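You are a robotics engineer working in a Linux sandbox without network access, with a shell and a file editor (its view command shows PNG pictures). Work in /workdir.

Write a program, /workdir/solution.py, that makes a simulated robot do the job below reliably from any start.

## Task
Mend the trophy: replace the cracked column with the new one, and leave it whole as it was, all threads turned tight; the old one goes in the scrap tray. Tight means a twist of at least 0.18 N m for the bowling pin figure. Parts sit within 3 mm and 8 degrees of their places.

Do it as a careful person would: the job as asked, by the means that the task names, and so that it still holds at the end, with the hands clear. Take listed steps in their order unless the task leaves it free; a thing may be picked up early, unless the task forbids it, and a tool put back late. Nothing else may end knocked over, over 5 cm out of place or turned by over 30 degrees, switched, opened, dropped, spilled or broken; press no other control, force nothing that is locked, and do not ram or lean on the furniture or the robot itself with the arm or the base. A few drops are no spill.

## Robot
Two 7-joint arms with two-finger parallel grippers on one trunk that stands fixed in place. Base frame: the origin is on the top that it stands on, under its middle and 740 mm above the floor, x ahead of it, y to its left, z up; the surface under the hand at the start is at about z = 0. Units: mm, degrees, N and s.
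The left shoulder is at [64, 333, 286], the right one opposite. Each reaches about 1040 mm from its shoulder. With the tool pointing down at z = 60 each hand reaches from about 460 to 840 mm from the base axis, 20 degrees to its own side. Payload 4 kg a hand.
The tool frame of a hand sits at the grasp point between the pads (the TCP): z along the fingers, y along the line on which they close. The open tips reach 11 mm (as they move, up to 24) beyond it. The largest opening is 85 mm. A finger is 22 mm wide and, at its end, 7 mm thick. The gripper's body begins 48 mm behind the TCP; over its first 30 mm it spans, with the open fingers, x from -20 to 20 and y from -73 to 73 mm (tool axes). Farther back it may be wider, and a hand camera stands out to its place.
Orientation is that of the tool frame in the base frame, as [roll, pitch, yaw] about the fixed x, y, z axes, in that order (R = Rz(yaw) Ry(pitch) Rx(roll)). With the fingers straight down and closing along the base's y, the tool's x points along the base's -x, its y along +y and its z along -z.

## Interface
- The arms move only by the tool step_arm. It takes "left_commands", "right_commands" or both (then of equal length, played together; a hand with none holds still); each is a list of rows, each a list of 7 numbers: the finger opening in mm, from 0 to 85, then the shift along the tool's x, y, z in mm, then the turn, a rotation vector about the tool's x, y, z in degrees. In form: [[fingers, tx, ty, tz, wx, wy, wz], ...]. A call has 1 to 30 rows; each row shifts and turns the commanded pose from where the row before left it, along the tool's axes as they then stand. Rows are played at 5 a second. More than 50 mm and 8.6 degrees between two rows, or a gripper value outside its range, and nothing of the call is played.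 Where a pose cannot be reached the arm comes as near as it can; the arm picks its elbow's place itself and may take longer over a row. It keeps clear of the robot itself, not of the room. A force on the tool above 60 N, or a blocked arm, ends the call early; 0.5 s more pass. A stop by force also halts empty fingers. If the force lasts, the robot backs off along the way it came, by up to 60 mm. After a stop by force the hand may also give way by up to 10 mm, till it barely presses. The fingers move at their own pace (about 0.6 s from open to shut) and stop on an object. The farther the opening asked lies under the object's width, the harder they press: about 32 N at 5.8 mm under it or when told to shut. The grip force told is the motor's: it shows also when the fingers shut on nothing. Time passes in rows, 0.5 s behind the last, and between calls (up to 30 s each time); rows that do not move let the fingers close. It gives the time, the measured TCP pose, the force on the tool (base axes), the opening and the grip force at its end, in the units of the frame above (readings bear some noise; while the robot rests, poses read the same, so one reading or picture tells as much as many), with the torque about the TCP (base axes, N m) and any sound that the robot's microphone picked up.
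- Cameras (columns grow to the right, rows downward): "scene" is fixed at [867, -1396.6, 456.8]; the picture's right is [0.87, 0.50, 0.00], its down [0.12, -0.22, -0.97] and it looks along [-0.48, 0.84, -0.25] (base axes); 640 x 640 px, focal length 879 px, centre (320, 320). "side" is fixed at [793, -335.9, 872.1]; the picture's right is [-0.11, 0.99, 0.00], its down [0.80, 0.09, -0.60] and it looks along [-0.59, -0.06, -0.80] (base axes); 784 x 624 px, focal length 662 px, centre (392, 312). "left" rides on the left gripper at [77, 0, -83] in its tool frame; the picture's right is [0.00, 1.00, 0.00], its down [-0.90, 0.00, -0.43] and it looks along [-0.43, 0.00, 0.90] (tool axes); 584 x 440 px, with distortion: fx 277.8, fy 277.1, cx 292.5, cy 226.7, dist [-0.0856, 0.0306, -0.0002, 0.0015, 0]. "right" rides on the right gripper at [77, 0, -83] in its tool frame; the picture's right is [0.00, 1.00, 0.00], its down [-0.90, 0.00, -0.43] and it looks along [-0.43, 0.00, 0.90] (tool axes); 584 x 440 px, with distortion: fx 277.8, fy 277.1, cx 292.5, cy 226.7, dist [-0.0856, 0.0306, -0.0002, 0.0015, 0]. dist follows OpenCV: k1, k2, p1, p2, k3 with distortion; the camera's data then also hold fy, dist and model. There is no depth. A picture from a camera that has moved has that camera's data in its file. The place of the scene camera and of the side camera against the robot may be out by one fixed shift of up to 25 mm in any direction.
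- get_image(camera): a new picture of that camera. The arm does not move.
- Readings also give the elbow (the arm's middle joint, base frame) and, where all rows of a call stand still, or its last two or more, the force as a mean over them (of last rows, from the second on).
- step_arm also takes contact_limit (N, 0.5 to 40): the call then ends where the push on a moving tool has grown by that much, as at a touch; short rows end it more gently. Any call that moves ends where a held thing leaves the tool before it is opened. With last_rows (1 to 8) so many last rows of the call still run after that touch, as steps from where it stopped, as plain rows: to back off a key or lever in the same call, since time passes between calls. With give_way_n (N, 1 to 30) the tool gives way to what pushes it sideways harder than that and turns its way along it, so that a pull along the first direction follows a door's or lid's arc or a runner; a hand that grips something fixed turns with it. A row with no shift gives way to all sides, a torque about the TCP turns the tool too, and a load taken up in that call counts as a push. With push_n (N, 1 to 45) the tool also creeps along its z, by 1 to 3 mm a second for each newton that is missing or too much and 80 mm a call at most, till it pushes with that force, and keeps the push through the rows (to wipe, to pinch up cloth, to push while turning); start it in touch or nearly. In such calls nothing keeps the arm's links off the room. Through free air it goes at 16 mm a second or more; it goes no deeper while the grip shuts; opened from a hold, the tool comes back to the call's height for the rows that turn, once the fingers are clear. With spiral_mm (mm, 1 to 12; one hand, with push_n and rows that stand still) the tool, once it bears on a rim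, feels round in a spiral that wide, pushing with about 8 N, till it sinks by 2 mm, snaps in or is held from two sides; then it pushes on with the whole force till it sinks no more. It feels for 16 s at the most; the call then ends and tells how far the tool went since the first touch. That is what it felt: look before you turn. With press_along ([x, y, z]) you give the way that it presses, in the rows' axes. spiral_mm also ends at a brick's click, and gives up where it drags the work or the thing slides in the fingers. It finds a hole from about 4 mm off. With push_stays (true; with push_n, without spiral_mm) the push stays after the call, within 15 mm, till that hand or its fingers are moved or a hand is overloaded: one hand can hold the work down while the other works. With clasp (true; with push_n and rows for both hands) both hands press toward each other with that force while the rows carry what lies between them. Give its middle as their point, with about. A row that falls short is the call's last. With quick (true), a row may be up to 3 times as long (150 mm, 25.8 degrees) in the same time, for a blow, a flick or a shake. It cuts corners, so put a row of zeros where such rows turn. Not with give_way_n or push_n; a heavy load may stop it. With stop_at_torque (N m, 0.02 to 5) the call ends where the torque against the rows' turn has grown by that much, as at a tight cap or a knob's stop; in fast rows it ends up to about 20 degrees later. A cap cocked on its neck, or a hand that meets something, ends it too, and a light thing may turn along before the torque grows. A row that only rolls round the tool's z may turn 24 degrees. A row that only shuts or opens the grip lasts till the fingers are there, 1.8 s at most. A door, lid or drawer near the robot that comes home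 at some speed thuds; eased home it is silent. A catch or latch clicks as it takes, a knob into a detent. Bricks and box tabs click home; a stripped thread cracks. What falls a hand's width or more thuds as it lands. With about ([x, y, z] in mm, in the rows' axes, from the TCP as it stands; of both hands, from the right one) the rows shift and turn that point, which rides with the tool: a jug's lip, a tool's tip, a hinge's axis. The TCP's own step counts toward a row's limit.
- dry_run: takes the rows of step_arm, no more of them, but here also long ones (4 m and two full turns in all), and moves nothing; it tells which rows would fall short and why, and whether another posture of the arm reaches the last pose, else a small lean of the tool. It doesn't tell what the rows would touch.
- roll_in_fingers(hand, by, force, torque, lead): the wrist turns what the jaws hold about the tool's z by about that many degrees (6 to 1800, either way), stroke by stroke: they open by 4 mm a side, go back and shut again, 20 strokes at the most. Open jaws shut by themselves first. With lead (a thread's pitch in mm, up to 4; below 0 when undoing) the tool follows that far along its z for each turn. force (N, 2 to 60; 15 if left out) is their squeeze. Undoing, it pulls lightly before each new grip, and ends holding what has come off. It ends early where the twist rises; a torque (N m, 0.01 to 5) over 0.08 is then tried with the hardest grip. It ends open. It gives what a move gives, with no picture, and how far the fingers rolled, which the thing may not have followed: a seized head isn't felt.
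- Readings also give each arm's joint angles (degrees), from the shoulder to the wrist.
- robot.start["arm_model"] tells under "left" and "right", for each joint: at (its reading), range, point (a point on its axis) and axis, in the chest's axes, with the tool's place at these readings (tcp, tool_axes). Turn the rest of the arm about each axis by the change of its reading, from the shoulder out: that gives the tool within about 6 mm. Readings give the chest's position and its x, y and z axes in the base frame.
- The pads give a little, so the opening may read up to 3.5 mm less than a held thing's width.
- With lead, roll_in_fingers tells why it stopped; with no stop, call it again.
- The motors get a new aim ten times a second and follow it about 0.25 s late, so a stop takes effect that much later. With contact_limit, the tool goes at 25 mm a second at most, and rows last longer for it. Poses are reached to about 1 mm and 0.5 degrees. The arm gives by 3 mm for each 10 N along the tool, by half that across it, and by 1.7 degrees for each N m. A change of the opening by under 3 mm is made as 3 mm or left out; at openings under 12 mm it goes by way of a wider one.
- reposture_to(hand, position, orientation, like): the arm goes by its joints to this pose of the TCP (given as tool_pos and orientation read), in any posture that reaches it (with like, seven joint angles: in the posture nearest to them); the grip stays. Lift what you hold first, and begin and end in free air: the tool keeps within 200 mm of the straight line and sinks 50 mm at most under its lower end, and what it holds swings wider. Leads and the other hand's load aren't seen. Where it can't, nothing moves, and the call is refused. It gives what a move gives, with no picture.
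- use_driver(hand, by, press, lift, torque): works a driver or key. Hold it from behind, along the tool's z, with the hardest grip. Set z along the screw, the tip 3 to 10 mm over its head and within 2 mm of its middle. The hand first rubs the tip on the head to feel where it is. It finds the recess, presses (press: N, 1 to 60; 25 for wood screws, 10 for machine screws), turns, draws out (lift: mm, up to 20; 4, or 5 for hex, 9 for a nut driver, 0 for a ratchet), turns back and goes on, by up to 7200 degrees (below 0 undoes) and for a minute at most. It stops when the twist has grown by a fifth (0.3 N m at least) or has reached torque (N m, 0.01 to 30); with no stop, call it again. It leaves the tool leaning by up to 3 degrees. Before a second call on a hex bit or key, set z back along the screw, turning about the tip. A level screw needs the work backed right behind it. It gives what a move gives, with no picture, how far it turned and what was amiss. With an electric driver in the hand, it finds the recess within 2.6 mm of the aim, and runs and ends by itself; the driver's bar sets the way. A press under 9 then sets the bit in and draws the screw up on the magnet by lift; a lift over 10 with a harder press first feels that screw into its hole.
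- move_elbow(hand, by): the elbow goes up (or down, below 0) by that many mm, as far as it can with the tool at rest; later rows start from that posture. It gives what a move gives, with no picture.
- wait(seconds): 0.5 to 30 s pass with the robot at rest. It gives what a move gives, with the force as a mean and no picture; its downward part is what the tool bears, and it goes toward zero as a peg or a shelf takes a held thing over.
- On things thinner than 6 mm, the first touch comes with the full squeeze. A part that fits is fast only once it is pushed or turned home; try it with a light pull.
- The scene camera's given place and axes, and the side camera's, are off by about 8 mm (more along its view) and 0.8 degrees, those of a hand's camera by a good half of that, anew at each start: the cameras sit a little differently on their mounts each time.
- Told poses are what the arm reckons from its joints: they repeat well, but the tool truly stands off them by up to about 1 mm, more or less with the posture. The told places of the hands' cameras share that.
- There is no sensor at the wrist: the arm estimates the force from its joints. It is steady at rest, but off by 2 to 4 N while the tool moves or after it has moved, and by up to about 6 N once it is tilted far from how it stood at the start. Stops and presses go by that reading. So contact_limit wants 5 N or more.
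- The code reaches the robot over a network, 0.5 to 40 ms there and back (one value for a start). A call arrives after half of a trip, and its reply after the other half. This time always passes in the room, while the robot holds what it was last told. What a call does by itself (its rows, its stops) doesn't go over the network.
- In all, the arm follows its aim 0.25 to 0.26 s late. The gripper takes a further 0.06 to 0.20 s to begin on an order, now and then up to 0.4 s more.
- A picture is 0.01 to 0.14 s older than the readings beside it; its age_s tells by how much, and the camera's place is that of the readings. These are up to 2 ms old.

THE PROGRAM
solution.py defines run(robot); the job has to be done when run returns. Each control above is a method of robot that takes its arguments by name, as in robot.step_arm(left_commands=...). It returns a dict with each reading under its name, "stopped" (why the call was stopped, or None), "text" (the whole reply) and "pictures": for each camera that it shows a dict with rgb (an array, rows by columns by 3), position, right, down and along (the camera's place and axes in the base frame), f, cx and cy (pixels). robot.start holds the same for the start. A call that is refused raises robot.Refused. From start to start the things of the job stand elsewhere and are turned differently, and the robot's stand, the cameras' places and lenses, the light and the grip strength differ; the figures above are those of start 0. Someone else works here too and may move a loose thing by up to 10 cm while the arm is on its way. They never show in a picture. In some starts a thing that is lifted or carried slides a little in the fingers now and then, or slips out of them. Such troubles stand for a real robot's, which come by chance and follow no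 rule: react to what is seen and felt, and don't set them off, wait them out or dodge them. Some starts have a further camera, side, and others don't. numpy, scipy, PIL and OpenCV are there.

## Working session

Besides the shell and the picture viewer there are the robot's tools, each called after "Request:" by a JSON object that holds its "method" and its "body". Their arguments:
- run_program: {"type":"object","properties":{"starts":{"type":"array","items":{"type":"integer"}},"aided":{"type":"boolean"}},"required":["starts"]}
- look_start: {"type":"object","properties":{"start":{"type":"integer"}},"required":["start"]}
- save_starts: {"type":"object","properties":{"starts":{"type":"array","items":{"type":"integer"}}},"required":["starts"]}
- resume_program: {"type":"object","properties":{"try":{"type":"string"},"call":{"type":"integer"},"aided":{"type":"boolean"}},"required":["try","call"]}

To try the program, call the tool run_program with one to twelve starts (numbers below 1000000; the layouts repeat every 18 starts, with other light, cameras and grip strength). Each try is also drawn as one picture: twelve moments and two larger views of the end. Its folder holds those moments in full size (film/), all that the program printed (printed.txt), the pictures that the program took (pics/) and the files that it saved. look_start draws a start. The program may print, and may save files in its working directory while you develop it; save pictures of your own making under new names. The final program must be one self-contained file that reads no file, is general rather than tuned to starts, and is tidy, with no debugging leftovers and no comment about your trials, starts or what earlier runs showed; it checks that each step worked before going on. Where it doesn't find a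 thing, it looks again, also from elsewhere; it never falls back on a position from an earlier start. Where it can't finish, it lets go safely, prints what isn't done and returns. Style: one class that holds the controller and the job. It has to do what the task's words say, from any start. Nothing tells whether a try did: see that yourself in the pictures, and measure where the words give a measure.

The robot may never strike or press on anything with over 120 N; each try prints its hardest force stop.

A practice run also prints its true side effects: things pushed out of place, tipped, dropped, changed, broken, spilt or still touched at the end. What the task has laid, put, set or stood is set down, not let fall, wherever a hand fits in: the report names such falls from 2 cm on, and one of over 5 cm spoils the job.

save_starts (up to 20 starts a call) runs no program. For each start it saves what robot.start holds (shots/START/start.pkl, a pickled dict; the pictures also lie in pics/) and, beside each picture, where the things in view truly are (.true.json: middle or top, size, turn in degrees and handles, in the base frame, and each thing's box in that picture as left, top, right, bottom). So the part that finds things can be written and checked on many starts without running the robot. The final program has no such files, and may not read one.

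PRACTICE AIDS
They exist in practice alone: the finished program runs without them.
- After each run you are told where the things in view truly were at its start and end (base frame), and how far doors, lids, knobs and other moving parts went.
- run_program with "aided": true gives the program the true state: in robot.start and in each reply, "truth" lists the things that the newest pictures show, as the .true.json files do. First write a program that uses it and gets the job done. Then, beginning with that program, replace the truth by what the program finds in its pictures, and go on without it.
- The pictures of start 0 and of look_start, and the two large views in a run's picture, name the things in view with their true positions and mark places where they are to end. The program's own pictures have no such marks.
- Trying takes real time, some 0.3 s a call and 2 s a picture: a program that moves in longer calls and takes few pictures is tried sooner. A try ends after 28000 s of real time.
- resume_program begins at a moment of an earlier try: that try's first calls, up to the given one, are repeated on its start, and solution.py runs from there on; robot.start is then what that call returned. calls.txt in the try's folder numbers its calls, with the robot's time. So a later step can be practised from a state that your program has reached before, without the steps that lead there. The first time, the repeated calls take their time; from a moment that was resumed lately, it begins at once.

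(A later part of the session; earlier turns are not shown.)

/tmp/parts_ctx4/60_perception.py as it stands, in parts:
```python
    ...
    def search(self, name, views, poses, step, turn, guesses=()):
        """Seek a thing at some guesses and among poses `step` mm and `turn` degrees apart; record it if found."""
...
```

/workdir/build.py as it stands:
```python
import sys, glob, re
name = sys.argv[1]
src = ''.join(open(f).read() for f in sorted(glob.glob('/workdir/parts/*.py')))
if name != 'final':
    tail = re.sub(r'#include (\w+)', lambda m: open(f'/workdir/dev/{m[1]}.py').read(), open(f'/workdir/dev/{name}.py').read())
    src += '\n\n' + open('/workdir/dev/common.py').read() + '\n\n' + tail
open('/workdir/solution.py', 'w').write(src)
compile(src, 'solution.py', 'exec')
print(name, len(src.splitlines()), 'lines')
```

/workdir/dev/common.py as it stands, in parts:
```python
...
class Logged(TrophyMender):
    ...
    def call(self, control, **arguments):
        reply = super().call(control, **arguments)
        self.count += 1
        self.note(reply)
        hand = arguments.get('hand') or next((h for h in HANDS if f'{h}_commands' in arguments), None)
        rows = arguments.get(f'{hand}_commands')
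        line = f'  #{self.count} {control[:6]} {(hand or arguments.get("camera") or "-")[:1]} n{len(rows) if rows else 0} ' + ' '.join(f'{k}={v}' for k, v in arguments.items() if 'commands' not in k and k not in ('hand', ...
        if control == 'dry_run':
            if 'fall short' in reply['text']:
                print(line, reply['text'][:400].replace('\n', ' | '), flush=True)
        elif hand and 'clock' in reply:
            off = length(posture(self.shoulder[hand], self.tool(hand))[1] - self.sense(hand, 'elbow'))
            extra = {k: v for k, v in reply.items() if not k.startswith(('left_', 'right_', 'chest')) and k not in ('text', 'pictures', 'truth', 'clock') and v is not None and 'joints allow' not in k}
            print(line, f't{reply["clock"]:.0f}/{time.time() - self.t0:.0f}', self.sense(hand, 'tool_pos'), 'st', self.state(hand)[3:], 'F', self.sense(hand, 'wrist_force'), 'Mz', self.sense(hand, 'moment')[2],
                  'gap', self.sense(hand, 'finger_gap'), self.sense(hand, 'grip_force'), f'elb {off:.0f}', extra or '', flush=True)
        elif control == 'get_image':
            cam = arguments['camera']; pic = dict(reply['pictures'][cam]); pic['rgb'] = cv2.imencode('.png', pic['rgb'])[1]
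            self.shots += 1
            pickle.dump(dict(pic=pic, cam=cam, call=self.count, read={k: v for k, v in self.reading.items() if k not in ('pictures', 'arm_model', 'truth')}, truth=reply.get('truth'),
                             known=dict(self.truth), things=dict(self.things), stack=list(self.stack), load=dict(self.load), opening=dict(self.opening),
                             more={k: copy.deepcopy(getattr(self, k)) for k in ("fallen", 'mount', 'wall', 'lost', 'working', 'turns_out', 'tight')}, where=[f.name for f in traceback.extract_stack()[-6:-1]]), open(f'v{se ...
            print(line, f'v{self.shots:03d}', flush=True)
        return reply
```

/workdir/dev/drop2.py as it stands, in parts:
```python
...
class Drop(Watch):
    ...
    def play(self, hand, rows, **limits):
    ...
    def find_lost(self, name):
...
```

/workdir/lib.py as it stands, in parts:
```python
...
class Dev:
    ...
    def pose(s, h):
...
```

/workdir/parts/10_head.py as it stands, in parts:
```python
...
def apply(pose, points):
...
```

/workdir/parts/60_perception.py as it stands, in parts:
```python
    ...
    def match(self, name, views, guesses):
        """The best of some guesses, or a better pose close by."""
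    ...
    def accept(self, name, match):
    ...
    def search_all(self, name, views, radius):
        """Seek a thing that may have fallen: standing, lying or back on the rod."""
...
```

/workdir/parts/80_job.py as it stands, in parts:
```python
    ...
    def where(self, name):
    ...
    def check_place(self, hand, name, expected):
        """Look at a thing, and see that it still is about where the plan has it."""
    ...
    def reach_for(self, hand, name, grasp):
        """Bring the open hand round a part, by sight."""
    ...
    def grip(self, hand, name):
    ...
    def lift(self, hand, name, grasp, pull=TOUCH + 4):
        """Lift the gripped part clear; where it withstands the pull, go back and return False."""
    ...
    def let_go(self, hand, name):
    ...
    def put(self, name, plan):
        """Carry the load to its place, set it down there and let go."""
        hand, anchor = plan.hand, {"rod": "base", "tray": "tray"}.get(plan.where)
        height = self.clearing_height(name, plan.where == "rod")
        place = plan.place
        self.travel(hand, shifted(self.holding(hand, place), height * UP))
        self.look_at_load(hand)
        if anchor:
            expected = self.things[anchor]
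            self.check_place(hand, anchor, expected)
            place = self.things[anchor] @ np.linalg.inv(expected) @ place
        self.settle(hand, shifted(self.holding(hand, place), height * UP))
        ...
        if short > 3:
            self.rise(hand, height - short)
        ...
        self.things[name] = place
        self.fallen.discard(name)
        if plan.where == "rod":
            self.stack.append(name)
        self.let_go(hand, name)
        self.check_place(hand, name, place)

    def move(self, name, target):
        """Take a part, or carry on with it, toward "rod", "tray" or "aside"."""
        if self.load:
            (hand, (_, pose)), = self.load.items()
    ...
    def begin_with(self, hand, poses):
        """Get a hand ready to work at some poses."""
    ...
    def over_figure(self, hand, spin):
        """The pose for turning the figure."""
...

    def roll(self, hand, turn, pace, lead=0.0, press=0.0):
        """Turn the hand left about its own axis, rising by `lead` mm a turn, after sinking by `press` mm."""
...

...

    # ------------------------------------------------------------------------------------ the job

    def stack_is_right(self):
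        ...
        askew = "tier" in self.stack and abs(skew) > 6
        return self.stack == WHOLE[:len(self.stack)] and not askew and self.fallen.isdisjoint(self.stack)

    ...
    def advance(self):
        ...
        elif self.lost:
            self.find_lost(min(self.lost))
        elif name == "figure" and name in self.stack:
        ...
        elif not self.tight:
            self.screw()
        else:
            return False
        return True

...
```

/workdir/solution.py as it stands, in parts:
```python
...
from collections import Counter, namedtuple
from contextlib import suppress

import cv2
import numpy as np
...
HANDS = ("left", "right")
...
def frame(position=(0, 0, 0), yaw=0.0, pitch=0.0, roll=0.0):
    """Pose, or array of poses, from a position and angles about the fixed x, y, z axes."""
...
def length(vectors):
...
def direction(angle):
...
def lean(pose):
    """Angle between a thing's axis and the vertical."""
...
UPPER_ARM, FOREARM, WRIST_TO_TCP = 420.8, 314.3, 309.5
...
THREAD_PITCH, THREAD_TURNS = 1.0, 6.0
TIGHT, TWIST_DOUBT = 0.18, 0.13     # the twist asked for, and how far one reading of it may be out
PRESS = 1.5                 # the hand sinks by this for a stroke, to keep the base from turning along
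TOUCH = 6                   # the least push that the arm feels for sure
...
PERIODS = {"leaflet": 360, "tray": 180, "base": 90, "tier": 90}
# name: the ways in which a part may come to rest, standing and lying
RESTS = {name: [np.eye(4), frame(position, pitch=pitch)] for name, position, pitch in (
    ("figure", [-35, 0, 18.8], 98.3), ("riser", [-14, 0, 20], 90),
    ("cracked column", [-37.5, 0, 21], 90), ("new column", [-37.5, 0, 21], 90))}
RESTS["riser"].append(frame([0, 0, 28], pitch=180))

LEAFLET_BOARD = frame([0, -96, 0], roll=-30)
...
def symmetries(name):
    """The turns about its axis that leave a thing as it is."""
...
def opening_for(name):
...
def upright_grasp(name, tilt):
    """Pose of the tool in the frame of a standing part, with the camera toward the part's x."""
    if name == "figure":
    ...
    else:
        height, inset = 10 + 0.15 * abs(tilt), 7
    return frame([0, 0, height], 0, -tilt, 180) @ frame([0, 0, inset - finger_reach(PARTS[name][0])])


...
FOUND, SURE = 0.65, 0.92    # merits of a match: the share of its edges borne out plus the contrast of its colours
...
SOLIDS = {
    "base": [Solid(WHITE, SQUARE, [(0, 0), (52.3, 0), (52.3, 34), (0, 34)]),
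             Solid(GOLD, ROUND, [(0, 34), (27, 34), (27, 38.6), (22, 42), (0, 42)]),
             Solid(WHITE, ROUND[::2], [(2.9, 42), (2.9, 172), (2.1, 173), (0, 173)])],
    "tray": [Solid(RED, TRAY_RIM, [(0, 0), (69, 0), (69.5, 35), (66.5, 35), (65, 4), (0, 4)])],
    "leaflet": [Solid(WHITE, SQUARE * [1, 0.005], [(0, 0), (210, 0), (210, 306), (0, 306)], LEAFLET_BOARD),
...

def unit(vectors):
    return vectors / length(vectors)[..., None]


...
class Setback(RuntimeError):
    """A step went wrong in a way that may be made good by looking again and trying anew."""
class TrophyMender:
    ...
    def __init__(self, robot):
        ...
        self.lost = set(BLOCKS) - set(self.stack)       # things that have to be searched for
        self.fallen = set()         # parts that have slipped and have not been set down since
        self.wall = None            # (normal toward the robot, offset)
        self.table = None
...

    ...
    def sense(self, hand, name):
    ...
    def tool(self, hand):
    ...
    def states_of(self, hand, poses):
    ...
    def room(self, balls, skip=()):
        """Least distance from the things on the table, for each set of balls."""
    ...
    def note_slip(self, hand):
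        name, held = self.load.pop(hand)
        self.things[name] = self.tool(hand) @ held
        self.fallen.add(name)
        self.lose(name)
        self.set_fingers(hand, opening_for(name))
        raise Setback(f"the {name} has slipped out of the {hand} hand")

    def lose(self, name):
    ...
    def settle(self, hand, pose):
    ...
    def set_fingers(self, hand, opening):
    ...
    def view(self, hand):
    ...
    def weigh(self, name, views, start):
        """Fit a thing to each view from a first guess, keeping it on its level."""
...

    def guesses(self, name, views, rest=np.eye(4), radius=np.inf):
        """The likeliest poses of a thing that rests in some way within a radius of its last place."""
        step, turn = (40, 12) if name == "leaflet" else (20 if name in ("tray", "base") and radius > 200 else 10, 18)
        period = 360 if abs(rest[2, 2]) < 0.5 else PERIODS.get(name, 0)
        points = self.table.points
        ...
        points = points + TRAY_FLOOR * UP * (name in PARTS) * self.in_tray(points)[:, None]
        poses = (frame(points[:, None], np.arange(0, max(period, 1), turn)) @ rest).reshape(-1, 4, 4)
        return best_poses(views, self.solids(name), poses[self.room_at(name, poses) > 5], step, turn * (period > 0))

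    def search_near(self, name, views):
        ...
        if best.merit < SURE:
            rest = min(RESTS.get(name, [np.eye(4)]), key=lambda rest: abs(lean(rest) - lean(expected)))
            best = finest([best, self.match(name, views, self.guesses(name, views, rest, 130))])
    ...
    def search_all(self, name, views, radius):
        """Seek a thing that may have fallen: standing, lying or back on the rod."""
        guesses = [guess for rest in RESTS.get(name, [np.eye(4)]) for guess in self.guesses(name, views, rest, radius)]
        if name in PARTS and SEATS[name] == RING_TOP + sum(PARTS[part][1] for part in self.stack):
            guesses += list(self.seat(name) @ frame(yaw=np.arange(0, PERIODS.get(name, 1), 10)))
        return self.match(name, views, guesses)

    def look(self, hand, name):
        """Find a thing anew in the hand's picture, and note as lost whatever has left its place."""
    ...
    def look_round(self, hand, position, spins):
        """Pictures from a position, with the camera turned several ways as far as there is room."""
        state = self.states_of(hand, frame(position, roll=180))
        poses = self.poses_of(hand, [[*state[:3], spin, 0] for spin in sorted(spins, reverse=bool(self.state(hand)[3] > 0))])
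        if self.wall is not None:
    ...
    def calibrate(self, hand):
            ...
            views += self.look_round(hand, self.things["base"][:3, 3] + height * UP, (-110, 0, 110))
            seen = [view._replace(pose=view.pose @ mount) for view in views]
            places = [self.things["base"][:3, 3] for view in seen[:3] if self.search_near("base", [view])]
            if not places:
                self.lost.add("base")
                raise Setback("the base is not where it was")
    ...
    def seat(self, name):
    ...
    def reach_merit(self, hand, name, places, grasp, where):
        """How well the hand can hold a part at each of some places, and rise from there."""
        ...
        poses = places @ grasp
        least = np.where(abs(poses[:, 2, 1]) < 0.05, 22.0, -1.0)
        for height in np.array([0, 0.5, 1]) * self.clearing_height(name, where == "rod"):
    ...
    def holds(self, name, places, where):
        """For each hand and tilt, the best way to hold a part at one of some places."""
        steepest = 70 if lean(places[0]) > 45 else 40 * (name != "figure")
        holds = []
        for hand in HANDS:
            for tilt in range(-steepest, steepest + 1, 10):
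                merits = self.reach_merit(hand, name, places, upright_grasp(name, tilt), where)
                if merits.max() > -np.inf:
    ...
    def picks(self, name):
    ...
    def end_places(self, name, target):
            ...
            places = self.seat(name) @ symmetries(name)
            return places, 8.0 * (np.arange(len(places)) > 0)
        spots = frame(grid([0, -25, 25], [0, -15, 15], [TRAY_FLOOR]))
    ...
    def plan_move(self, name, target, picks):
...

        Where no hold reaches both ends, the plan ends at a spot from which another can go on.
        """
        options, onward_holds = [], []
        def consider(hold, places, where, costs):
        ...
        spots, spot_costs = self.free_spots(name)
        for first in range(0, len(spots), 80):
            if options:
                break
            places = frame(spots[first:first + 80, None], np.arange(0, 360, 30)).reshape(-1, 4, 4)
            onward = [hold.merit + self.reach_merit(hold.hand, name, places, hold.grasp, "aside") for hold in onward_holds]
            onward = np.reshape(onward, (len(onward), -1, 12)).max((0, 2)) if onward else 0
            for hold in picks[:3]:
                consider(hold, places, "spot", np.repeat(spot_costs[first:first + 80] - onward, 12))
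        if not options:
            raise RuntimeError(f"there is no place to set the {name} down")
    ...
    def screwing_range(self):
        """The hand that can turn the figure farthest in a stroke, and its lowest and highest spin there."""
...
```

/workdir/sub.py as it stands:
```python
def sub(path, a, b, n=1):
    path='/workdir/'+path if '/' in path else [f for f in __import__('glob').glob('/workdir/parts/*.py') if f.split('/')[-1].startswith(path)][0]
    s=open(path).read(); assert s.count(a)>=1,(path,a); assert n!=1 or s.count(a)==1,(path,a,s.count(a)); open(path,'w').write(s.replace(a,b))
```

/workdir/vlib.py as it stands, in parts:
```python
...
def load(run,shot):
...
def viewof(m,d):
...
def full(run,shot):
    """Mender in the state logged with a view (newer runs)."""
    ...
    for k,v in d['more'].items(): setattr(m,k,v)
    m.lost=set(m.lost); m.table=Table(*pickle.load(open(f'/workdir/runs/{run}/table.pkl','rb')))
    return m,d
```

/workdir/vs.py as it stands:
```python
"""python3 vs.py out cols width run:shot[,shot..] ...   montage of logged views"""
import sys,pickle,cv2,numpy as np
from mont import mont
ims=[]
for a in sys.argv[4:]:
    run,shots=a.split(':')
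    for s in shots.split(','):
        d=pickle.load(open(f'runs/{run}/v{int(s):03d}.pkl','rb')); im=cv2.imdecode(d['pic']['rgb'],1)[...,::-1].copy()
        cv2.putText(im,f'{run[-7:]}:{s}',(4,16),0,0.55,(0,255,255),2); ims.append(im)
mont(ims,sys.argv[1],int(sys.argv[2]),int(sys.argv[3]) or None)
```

View /tmp/a.png

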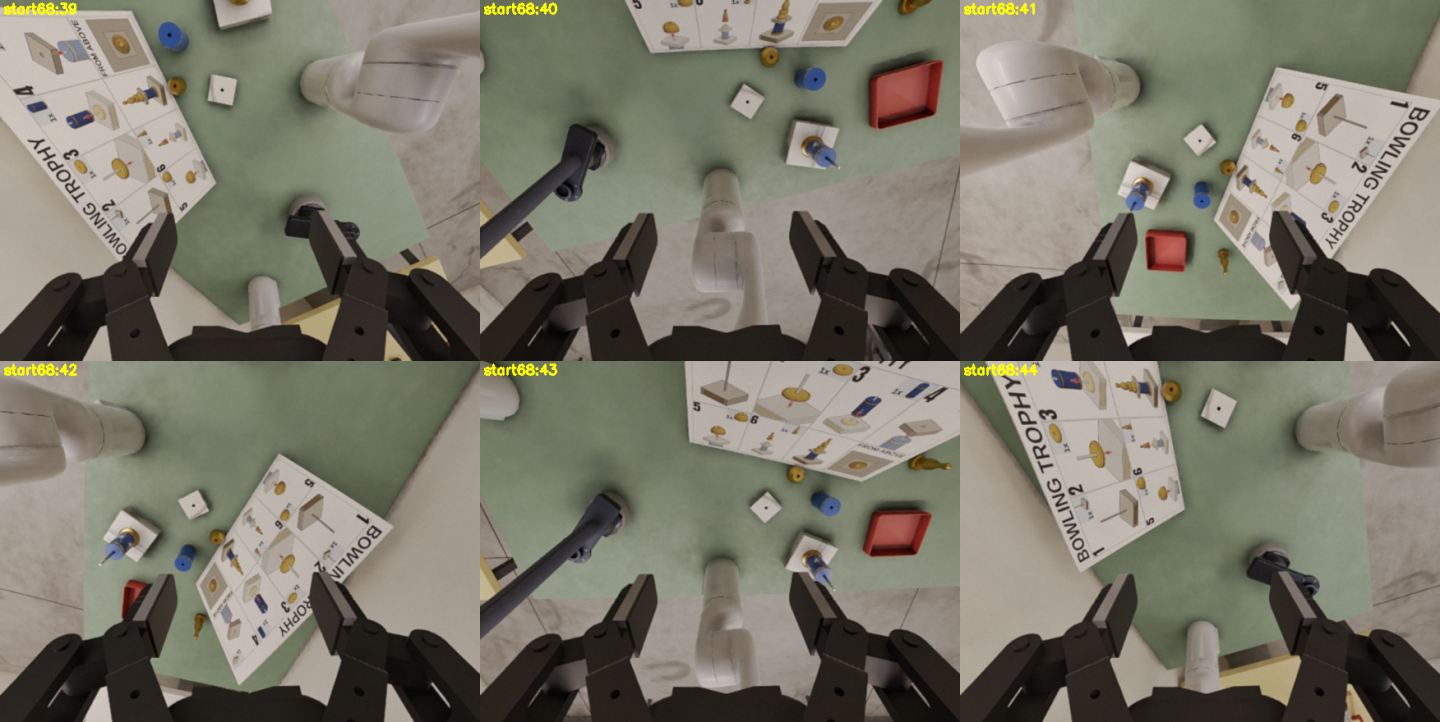

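```bash
cd /workdir && cp -r parts /tmp/parts_bak020 && python3 - <<'E'
from sub import sub
import re
# ---- things
sub('30','''# name: the ways in which a part may come to rest, standing and lying
RESTS = {name: [np.eye(4), frame(position, pitch=pitch)] for name, position, pitch in (
    ("figure", [-35, 0, 18.8], 98.3), ("riser", [-14, 0, 20], 90),
    ("cracked column", [-37.5, 0, 21], 90), ("new column", [-37.5, 0, 21], 90))}
RESTS["riser"].append(frame([0, 0, 28], pitch=180))
''','''# name: the leans at which a round part may come to rest
RESTS = {"figure": [0, 98], "riser": [0, 90, 121, 180], "cracked column": [0, 90], "new column": [0, 90]}
RIGHTING_LEAN = 40          # the riser rights itself when it is let go at this lean
''')
sub('30','''PRESS = 1.5   ''','''STIFF, STUCK = 0.14, 0.35           # twists that call for short strokes, and that end a long one
PRESS = 1.5   ''')
sub('30','height, inset = 10 + 0.15 * abs(tilt), 7','height, inset = np.interp(abs(tilt), [0, 40, 70, 110], [10, 16, 16, 10]), 7')
sub('30','"""Pose of the tool in the frame of a standing part, with the camera toward the part\'s x."""','"""Pose of the tool in a part\'s frame, tilted from the part\'s axis, with the camera toward the part\'s x."""')
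sub('40','''def unit(vectors):''','''def resting(name, angle):
    """Pose of a thing that leans by an angle and touches the table, with its middle over the origin."""
    radii, heights = np.array(SOLIDS[name][0].profile).T
    cosine, sine, _ = direction(angle)
    return frame([-heights.max() / 2 * sine, 0, (radii * sine - heights * cosine).max()], pitch=angle)


def unit(vectors):''')
# ---- control
sub('50','''        self.fallen = set()         # parts that have slipped and have not been set down since
''','''        self.unseated = set()       # parts that have fallen or jammed, and are to be set down anew
''')
sub('50','''        name, held = self.load.pop(hand)
        self.things[name] = self.tool(hand) @ held
        self.fallen.add(name)
        self.lose(name)
''','''        """The load has fallen, and may have knocked away whatever stood loose below."""
        name, held = self.load.pop(hand)
        self.things[name] = self.tool(hand) @ held
        self.lose(name)
        self.unseated.add(name)
        self.lost |= {other for other, pose in self.things.items() if other not in self.stack + ["base", "leaflet"]
                      and length((pose - self.things[name])[:2, 3]) < 150}
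''')
# ---- perception
sub('60','''    def guesses(self, name, views, rest=np.eye(4), radius=np.inf):
        """The likeliest poses of a thing that rests in some way within a radius of its last place."""
''','''    def guesses(self, name, views, rest=0, radius=np.inf):
        """The likeliest poses of a thing that rests at some lean within a radius of its last place."""
''')
sub('60','period = 360 if abs(rest[2, 2]) < 0.5 else PERIODS.get(name, 0)','period = 360 if rest % 180 else PERIODS.get(name, 0)')
sub('60','np.arange(0, max(period, 1), turn)) @ rest)','np.arange(0, max(period, 1), turn)) @ resting(name, rest))')
sub('60','rest = min(RESTS.get(name, [np.eye(4)]), key=lambda rest: abs(lean(rest) - lean(expected)))','rest = min(RESTS.get(name, [0]), key=lambda rest: abs(rest - lean(expected)))')
sub('60','''        """Seek a thing that may have fallen: standing, lying or back on the rod."""
        guesses = [guess for rest in RESTS.get(name, [np.eye(4)]) for guess in self.guesses(name, views, rest, radius)]
''','''        """Seek a thing that may have fallen: standing, lying or back on the rod."""
        if name in ("new column", "cracked column") and name not in self.unseated:
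            unmoved = self.weigh(name, views, self.things[name])
            if unmoved.merit > SURE:
                return unmoved
        guesses = [guess for rest in RESTS.get(name, [0]) for guess in self.guesses(name, views, rest, radius)]
''')
sub('60','''        """Pictures from a position, with the camera turned several ways as far as there is room."""
        state = self.states_of(hand, frame(position, roll=180))
''','''        """Pictures from a position, or the nearest in reach, with the camera turned several ways as far as there is room."""
        state = self.states_of(hand, frame(position, roll=180))
        wrist_rise = state[2] + WRIST_TO_TCP - self.shoulder[hand][2]
        state[1] = np.clip(state[1], 200, np.sqrt((UPPER_ARM + FOREARM - 20) ** 2 - wrist_rise ** 2))
''')
sub('60','''            seen = [view._replace(pose=view.pose @ mount) for view in views]
''','''            seen = [view._replace(pose=view.pose @ mount) for view in views]
            if not seen:
                continue
''')
# ---- planning
sub('70','least = np.where(abs(poses[:, 2, 1]) < 0.05, 22.0, -1.0)','least = np.where((abs(poses[:, 2, 1]) < 0.12) & (poses[:, 2, 2] < -0.3), 22.0, -1.0)')
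sub('70','''        steepest = 70 if lean(places[0]) > 45 else 40 * (name != "figure")
        holds = []
        for hand in HANDS:
            for tilt in range(-steepest, steepest + 1, 10):
''','''        steepest = 65 if lean(places[0]) > 45 else 5 if name == "figure" else 45
        tilts = [tilt for tilt in range(-180, 180, 10) if abs(abs(tilt) - lean(places[0])) < steepest]
        holds = []
        for hand in HANDS:
            for tilt in tilts:
''')
sub('70','return places, 8.0 * (np.arange(len(places)) > 0)','return places, (25.0 if name == "tier" else 8.0) * (np.arange(len(places)) > 0)')
sub('70','''        Where no hold reaches both ends, the plan ends at a spot from which another can go on.
''','''        Where no hold reaches both ends, the plan ends at a spot from which another can go on, with the
        part as nearly upright as the hand can turn it.
''')
sub('70','''        for first in range(0, len(spots), 80):
            if options:
                break
            places = frame(spots[first:first + 80, None], np.arange(0, 360, 30)).reshape(-1, 4, 4)
            onward = [hold.merit + self.reach_merit(hold.hand, name, places, hold.grasp, "aside") for hold in onward_holds]
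            onward = np.reshape(onward, (len(onward), -1, 12)).max((0, 2)) if onward else 0
            for hold in picks[:3]:
                consider(hold, places, "spot", np.repeat(spot_costs[first:first + 80] - onward, 12))
''','''        rests = sorted(RESTS.get(name, [0]) + [RIGHTING_LEAN] * (name == "riser"))
        for rest, first in product(rests, range(0, len(spots), 80)):
            if options or rest > lean(self.things[name]) + 10:
                break
            costs = spot_costs[first:first + 80]
            places = frame(spots[first:first + 80, None], np.arange(0, 360, 30)).reshape(-1, 4, 4)
            if rest:
                places = (places[:, None] @ resting(name, rest) @ symmetries(name)).reshape(-1, 4, 4)
            elif onward_holds:
                onward = [hold.merit + self.reach_merit(hold.hand, name, places, hold.grasp, "aside") for hold in onward_holds]
                costs = costs - np.reshape(onward, (len(onward), len(costs), -1)).max((0, 2))
            for hold in picks[:4]:
                consider(hold, places, "spot", np.repeat(costs, len(places) // len(costs)))
''')
sub('10','from contextlib import suppress\n','from contextlib import suppress\nfrom itertools import product\n')
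# ---- job
sub('80','        self.fallen.discard(name)\n','        self.unseated.discard(name)\n')
sub('80','self.fallen.isdisjoint','self.unseated.isdisjoint')
sub('80','''        self.let_go(hand, name)
        self.check_place(hand, name, place)
''','''        self.let_go(hand, name)
        if lean(place) > 5:
            self.lose(name)
        else:
            self.check_place(hand, name, place)
''')
s=open('/workdir/parts/80_job.py').read()
a=s.index('    def roll(self'); b=s.index('    # ------------------------------------------------------------------------------------ the job')
s=s[:a]+'''    def roll(self, hand, turn, pace, lead=0.0, press=0.0, **limits):
        """Turn the hand left about its own axis, rising by `lead` mm a turn, after sinking by `press` mm."""
        count = int(abs(turn) / pace) + 1
        rows = [[self.opening[hand], 0, 0, -lead * turn / 360 / count, 0, 0, -turn / count]] * count
        return self.play(hand, [[self.opening[hand], 0, 0, press, 0, 0, 0]] * bool(press) + rows, **limits)

    def begin_screwing(self, hand, spin):
        self.begin_with(hand, self.over_figure(hand, spin)[None])
        self.things["figure"] = self.seat("figure")
        self.reach_for(hand, "figure", np.linalg.inv(self.seat("figure")) @ self.over_figure(hand, spin))

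    def stroke(self, hand, spin, turn):
        """Wind the open hand back to a spin, centre it by sight, grip the figure and turn it left.

        The hand presses down a little meanwhile, so that the base stays put. Returns whether it got stuck.
        """
        if self.roll(hand, spin - self.state(hand)[3], 12):
            raise Setback(f"the open {hand} hand was stopped in its turn")
        self.check_place(hand, "base", self.things["base"])
        self.settle(hand, self.over_figure(hand, spin))
        self.grip(hand, "figure")
        pace, limits = (12, {"stop_at_torque": STUCK}) if abs(turn) > 25 else (4, {})
        stopped = self.roll(hand, turn, pace, THREAD_PITCH, PRESS, **limits)
        self.turns_out = max(self.turns_out + (self.state(hand)[3] - spin) / 360, 0)
        self.things["figure"] = self.seat("figure")
        return bool(stopped)

    def release(self, hand):
        """Open the fingers after a stroke; returns the twist to the right that they held."""
        held = self.sense(hand, "moment")[2]
        self.set_fingers(hand, opening_for("figure"))
        return held - self.sense(hand, "moment")[2]

    def unscrew(self):
        """Turn the figure off its thread, in short strokes while it is stiff, and lift it."""
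        hand, low, high = self.screwing_range()
        self.begin_screwing(hand, low)
        self.tight, stiff = False, True
        for _ in range(60):
            stuck = self.stroke(hand, low, 24 if stiff else high - low)
            if self.turns_out > THREAD_TURNS + 0.2 and self.lift(hand, "figure", upright_grasp("figure", 0), TOUCH):
                return
            stiff = self.release(hand) < -STIFF or stuck
        raise RuntimeError("the figure does not come off its thread")

    def screw(self):
        """Turn the figure down its thread, in short strokes where it is stiff or nearly home, till it is surely tight."""
        hand, low, high = self.screwing_range()
        self.turns_out = min(self.turns_out, THREAD_TURNS)
        self.begin_screwing(hand, high)
        twists, stiff = [], False
        while not any(np.mean(twists[-last:]) - TWIST_DOUBT / np.sqrt(last) > TIGHT for last in range(2, len(twists) + 1)):
            if len(twists) > 100:
                raise RuntimeError("the figure does not get tight")
            to_go = 360 * (self.turns_out - 0.1)
            if stiff or to_go < 13:
                stuck = self.stroke(hand, (low + high) / 2, -13)
            else:
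                stuck = self.stroke(hand, high, -to_go / np.ceil(to_go / (high - low)))
            twists.append(self.release(hand))
            stiff = twists[-1] > STIFF or stuck
        if self.turns_out * THREAD_PITCH > 2.5:
            self.unseated.add("figure")
            raise Setback("the figure has jammed above its seat")
        self.tight = True
        self.let_go(hand, "figure")
        self.check_place(hand, "base", self.things["base"])

'''+s[b:]
open('/workdir/parts/80_job.py','w').write(s)
sub('80','self.find_lost(min(self.lost))','self.find_lost(min(self.lost, key=lambda name: (name in self.unseated, name)))')
sub('80','''            self.screw()
        else:''','''            self.screw()
        elif "cracked column" in self.unseated:
            self.move("cracked column", "tray")
        else:''')
E
sed -i 's/"fallen"/"unseated"/' dev/common.py; sed -i 's/self\.fallen/self.unseated/g' dev/drop2.py; python3 build.py drop2; grep -n "resting\|RESTS" solution.py | cut -c1-140
```

```text
drop2 1608 lines
202:RESTS = {"figure": [0, 98], "riser": [0, 90, 121, 180], "cracked column": [0, 90], "new column": [0, 90]}
297:def resting(name, angle):
892:        poses = (frame(points[:, None], np.arange(0, max(period, 1), turn)) @ resting(name, rest)).reshape(-1, 4, 4)
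900:            rest = min(RESTS.get(name, [0]), key=lambda rest: abs(rest - lean(expected)))
910:        guesses = [guess for rest in RESTS.get(name, [0]) for guess in self.guesses(name, views, rest, radius)]
1115:        rests = sorted(RESTS.get(name, [0]) + [RIGHTING_LEAN] * (name == "riser"))
1122:                places = (places[:, None] @ resting(name, rest) @ symmetries(name)).reshape(-1, 4, 4)
```

```bash
cd /workdir && python3 - <<'E'
from sub import sub
sub('60','''        """Seek a thing that may have fallen: standing, lying or back on the rod."""
        if name in ("new column", "cracked column") and name not in self.unseated:
''','''        """Seek a thing that may have fallen: standing, lying or back on the rod.

        The columns look alike, so one that has not fallen is first sought where it was.
        """
        if name.endswith("column") and name not in self.unseated:
''')
s=open('vlib.py').read()
s=s.replace("    m.lost=set(m.lost); m.table","    m.unseated=set(d['more'].get('fallen',d['more'].get('unseated',())))\n    m.lost=set(m.lost); m.table")
open('vlib.py','w').write(s)
E
cat > t19.py <<'E'
from vlib import *
import re
for run in sorted(os.path.basename(r) for r in glob.glob('/workdir/runs/020*')+glob.glob('/workdir/runs/019_start5[17]')):
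    L=open(f'/workdir/runs/{run}/log.txt').read().split('\n')
    for i,l in enumerate(L):
        if l.startswith('Trying again: the riser has slipped'):
            ss=[int(x[-3:]) for x in L[i:i+25] if re.search(r'get_im [lr].* v\d+$',x)][:3]
            m,d=full(run,ss[0]); views=[viewof(m,load(run,s)) for s in ss]; t=time.time()
            tr=[x for s in ss for x in load(run,s)['truth'] if x['name']=='trophy riser']
            per={rest:round(m.match('riser',views,m.guesses('riser',views,rest,250)).merit,2) for rest in RESTS['riser']}
            b=m.search_all('riser',views,250)
            print(run[-2:],'true',tr and (tr[0]['centre'],tr[0]['tilt']),per,round(b.merit,2),apply(b.pose,[[0,0,14]])[0],round(lean(b.pose)),round(time.time()-t),flush=True)
m,d=full('020_start68',36); views=[viewof(m,load('020_start68',s)) for s in (36,37,38)]; m.lost|={'riser','new column'}
for n in ('new column','riser','tier'):
    b=m.search_all(n,views,250); m.accept(n,b); print(n,round(b.merit,2),b.pose[:3,3],round(lean(b.pose)))
print([(h.hand,round(h.merit)) for h in m.picks('riser')])
E
OMP_NUM_THREADS=1 timeout 550 python3 t19.py
```

```text
51 true ([241.0, 138.0, 14.0], 0) {0: np.float64(0.0), 90: np.float64(0.43), 121: np.float64(0.0), 180: np.float64(0.0)} 0.43 [ 492.5 -355.4   20. ] 90 5
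57 true ([82.0, -173.0, 14.0], 0) {0: np.float64(1.59), 90: np.float64(1.13), 121: np.float64(1.19), 180: np.float64(1.33)} 1.59 [  82.5 -173.1   14. ] 0 6
59 true ([264.0, -436.0, 18.0], 121) {0: np.float64(1.07), 90: np.float64(1.24), 121: np.float64(1.56), 180: np.float64(1.14)} 1.56 [ 264.8 -434.6   17.7] 121 6
61 true ([352.0, 202.0, 14.0], 180) {0: np.float64(1.2), 90: np.float64(1.18), 121: np.float64(1.33), 180: np.float64(1.59)} 1.59 [351.7 202.5  14. ] 180 7
62 true ([342.0, -40.0, 14.0], 0) {0: np.float64(1.56), 90: np.float64(1.18), 121: np.float64(1.18), 180: np.float64(1.3)} 1.56 [341.8 -40.4  14. ] 0 7
63 true ([160.0, 35.0, 14.0], 0) {0: np.float64(1.46), 90: np.float64(1.16), 121: np.float64(1.13), 180: np.float64(1.2)} 1.46 [160.1  34.9  14. ] 0 5
64 true ([-211.0, -326.0, -726.0], 180) {0: 0, 90: np.float64(0.52), 121: np.float64(0.43), 180: np.float64(0.0)} 0.52 [ 380.  -295.4   20. ] 90 4
65 true ([310.0, -206.0, 14.0], 0) {0: np.float64(1.51), 90: np.float64(1.2), 121: np.float64(1.2), 180: np.float64(1.27)} 1.51 [ 311. -205.   14.] 0 6
66 true ([336.0, -563.0, 14.0], 0) {0: np.float64(1.45), 90: np.float64(1.12), 121: np.float64(1.15), 180: np.float64(1.19)} 1.45 [ 335.6 -563.9   14. ] 0 5
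67 true ([236.0, 343.0, 14.0], 0) {0: np.float64(1.31), 90: np.float64(1.21), 121: np.float64(1.27), 180: np.float64(1.12)} 1.31 [231.2 341.3  14. ] 0 3
68 true ([294.0, -275.0, 14.0], 0) {0: np.float64(1.58), 90: np.float64(1.18), 121: np.float64(1.19), 180: np.float64(1.31)} 1.58 [ 294.4 -275.3   14. ] 0 5
69 true ([277.0, -27.0, 18.0], 121) {0: np.float64(1.2), 90: np.float64(1.17), 121: np.float64(1.33), 180: np.float64(1.35)} 1.35 [277.5 -32.9  14. ] 180 6
70 true ([206.0, 207.0, 147.0], 0) {0: np.float64(0.0), 90: np.float64(0.39), 121: np.float64(0.0), 180: np.float64(0.32)} 1.56 [205.6 207.4 147. ] 0 5
70 true ([78.0, 148.0, 14.0], 180) {0: np.float64(1.16), 90: np.float64(1.12), 121: np.float64(1.27), 180: np.float64(1.63)} 1.63 [ 77.9 147.1  14. ] 180 6
new column 1.11 [ 382.1 -359.6    0. ] 0
riser 1.53 [ 377.8 -268.9    0. ] 0
tier 1.56 [ 276.3 -276.6    0. ] 0
[('left', 28), ('left', 22), ('left', 21)]
```

```bash
cd /workdir && grep -n -A14 "riser has slipped" runs/020_start67/log.txt | cut -c1-130 | grep -v "move_e"; python3 vs.py /tmp/a.png 3 480 020_start67:$(grep -A25 "riser has slipped" runs/020_start67/log.txt | grep -o "get_im [lr].*v[0-9]*$" | head -3 | sed 's/.*v0*//' | paste -s -d,)
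```

```text
182:Trying again: the riser has slipped out of the right hand.
183-  #155 step_a r n8 contact_limit=10 t290/688 [240.4 340.2 208.9] st [-90.1  -0.8] F [-0.9 -0.7  0.1] Mz 0.07 gap 57.5 0.1 elb 
184-  #157 step_a l n12  t293/691 [ 58.5 849.8 399.6] st [-0.1  0.1] F [1.8 0.9 1.4] Mz -0.13 gap 45.3 0.0 elb 12 
185-  #159 step_a r n15  t297/696 [ 259.5 -138.5  471.1] st [-110.1    0.1] F [-0.3  1.5  1.1] Mz 0.1 gap 57.5 0.1 elb 36 
186-  #160 get_im r n0  v037
187-  #162 step_a r n15  t301/701 [ 259.1 -138.3  470.7] st [0.1 0.1] F [0.7 1.  0.8] Mz 0.13 gap 57.5 0.1 elb 64 
188-  #163 get_im r n0  v038
189-  #165 step_a r n15  t304/707 [ 259.4 -138.1  470.2] st [109.8  -0.3] F [-0.8  0.2 -0.2] Mz 0.1 gap 57.5 0.1 elb 175 
191-  #167 get_im r n0  v039
192-   SEE riser 1.31 err [-4.8 -1.7  0. ] yaw -0.0 tilt 0.0/0
193-  true riser [236.0, 343.0, 14.0] 0 found aside err [-4.8 -1.7  0. ] yaw -0.0 tilt 0.0/0
194-PLAN tier aside right 0 spot [ 400. -100.    0.]
195-  #168 step_a r n1  t309/715 [ 259.4 -138.1  470.8] st [109.8  -0.3] F [-0.6  0.2 -0.4] Mz 0.06 gap 74.8 0.2 elb 66 
196-  #170 step_a r n11  t312/718 [204.8 179.9 223.8] st [10.  -0.1] F [ 0.5 -1.1  1.3] Mz 0.08 gap 74.8 0.0 elb 147 
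```

View /tmp/a.png

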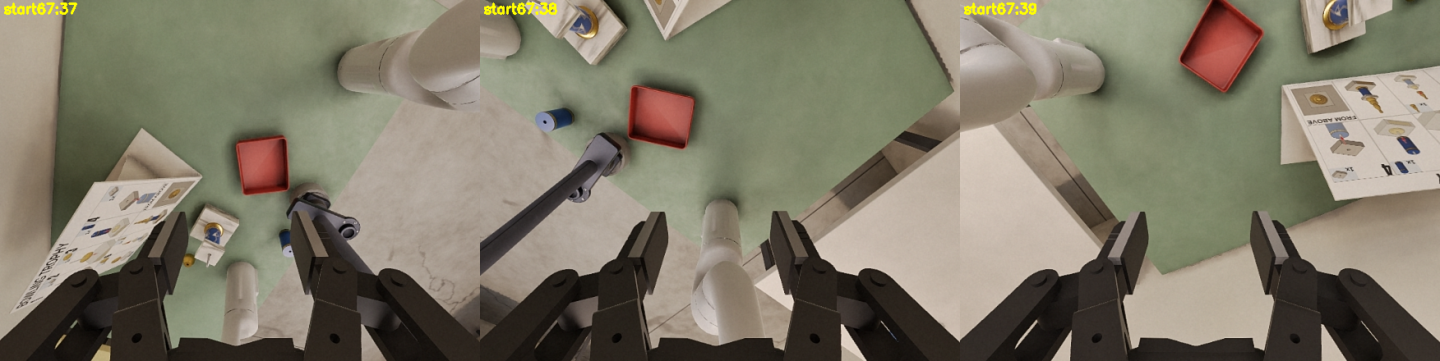

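```bash
cd /workdir && ls && wc -l parts/*.py && cat build.py
```

```text
__pycache__
body.py
build.py
dev
drift.py
lib.py
mont.py
mounts.pkl
off.py
parts
pics
rep.py
runs
shots
solution.py
start0
strokes.py
sub.py
summ.py
t1.py
t10.py
t11.py
t12.py
t13.py
t14.py
t15.py
t16.py
t17.py
t18.py
t19.py
t2.py
t3.py
t4.py
t5.py
t6.py
t7.py
t8.py
t9.py
t_col.py
t_fk.py
t_plan.py
t_probe.py
t_top.py
t_tw.py
tr.py
v
vlib.py
vs.py
  120 parts/10_head.py
   63 parts/20_body.py
   75 parts/30_things.py
  250 parts/40_vision.py
  308 parts/50_control.py
  218 parts/60_perception.py
  116 parts/70_plan.py
  294 parts/80_job.py
    4 parts/90_run.py
 1448 total
import sys, glob, re
name = sys.argv[1]
src = ''.join(open(f).read() for f in sorted(glob.glob('/workdir/parts/*.py')))
if name != 'final':
    tail = re.sub(r'#include (\w+)', lambda m: open(f'/workdir/dev/{m[1]}.py').read(), open(f'/workdir/dev/{name}.py').read())
    src += '\n\n' + open('/workdir/dev/common.py').read() + '\n\n' + tail
open('/workdir/solution.py', 'w').write(src)
compile(src, 'solution.py', 'exec')
print(name, len(src.splitlines()), 'lines')
```

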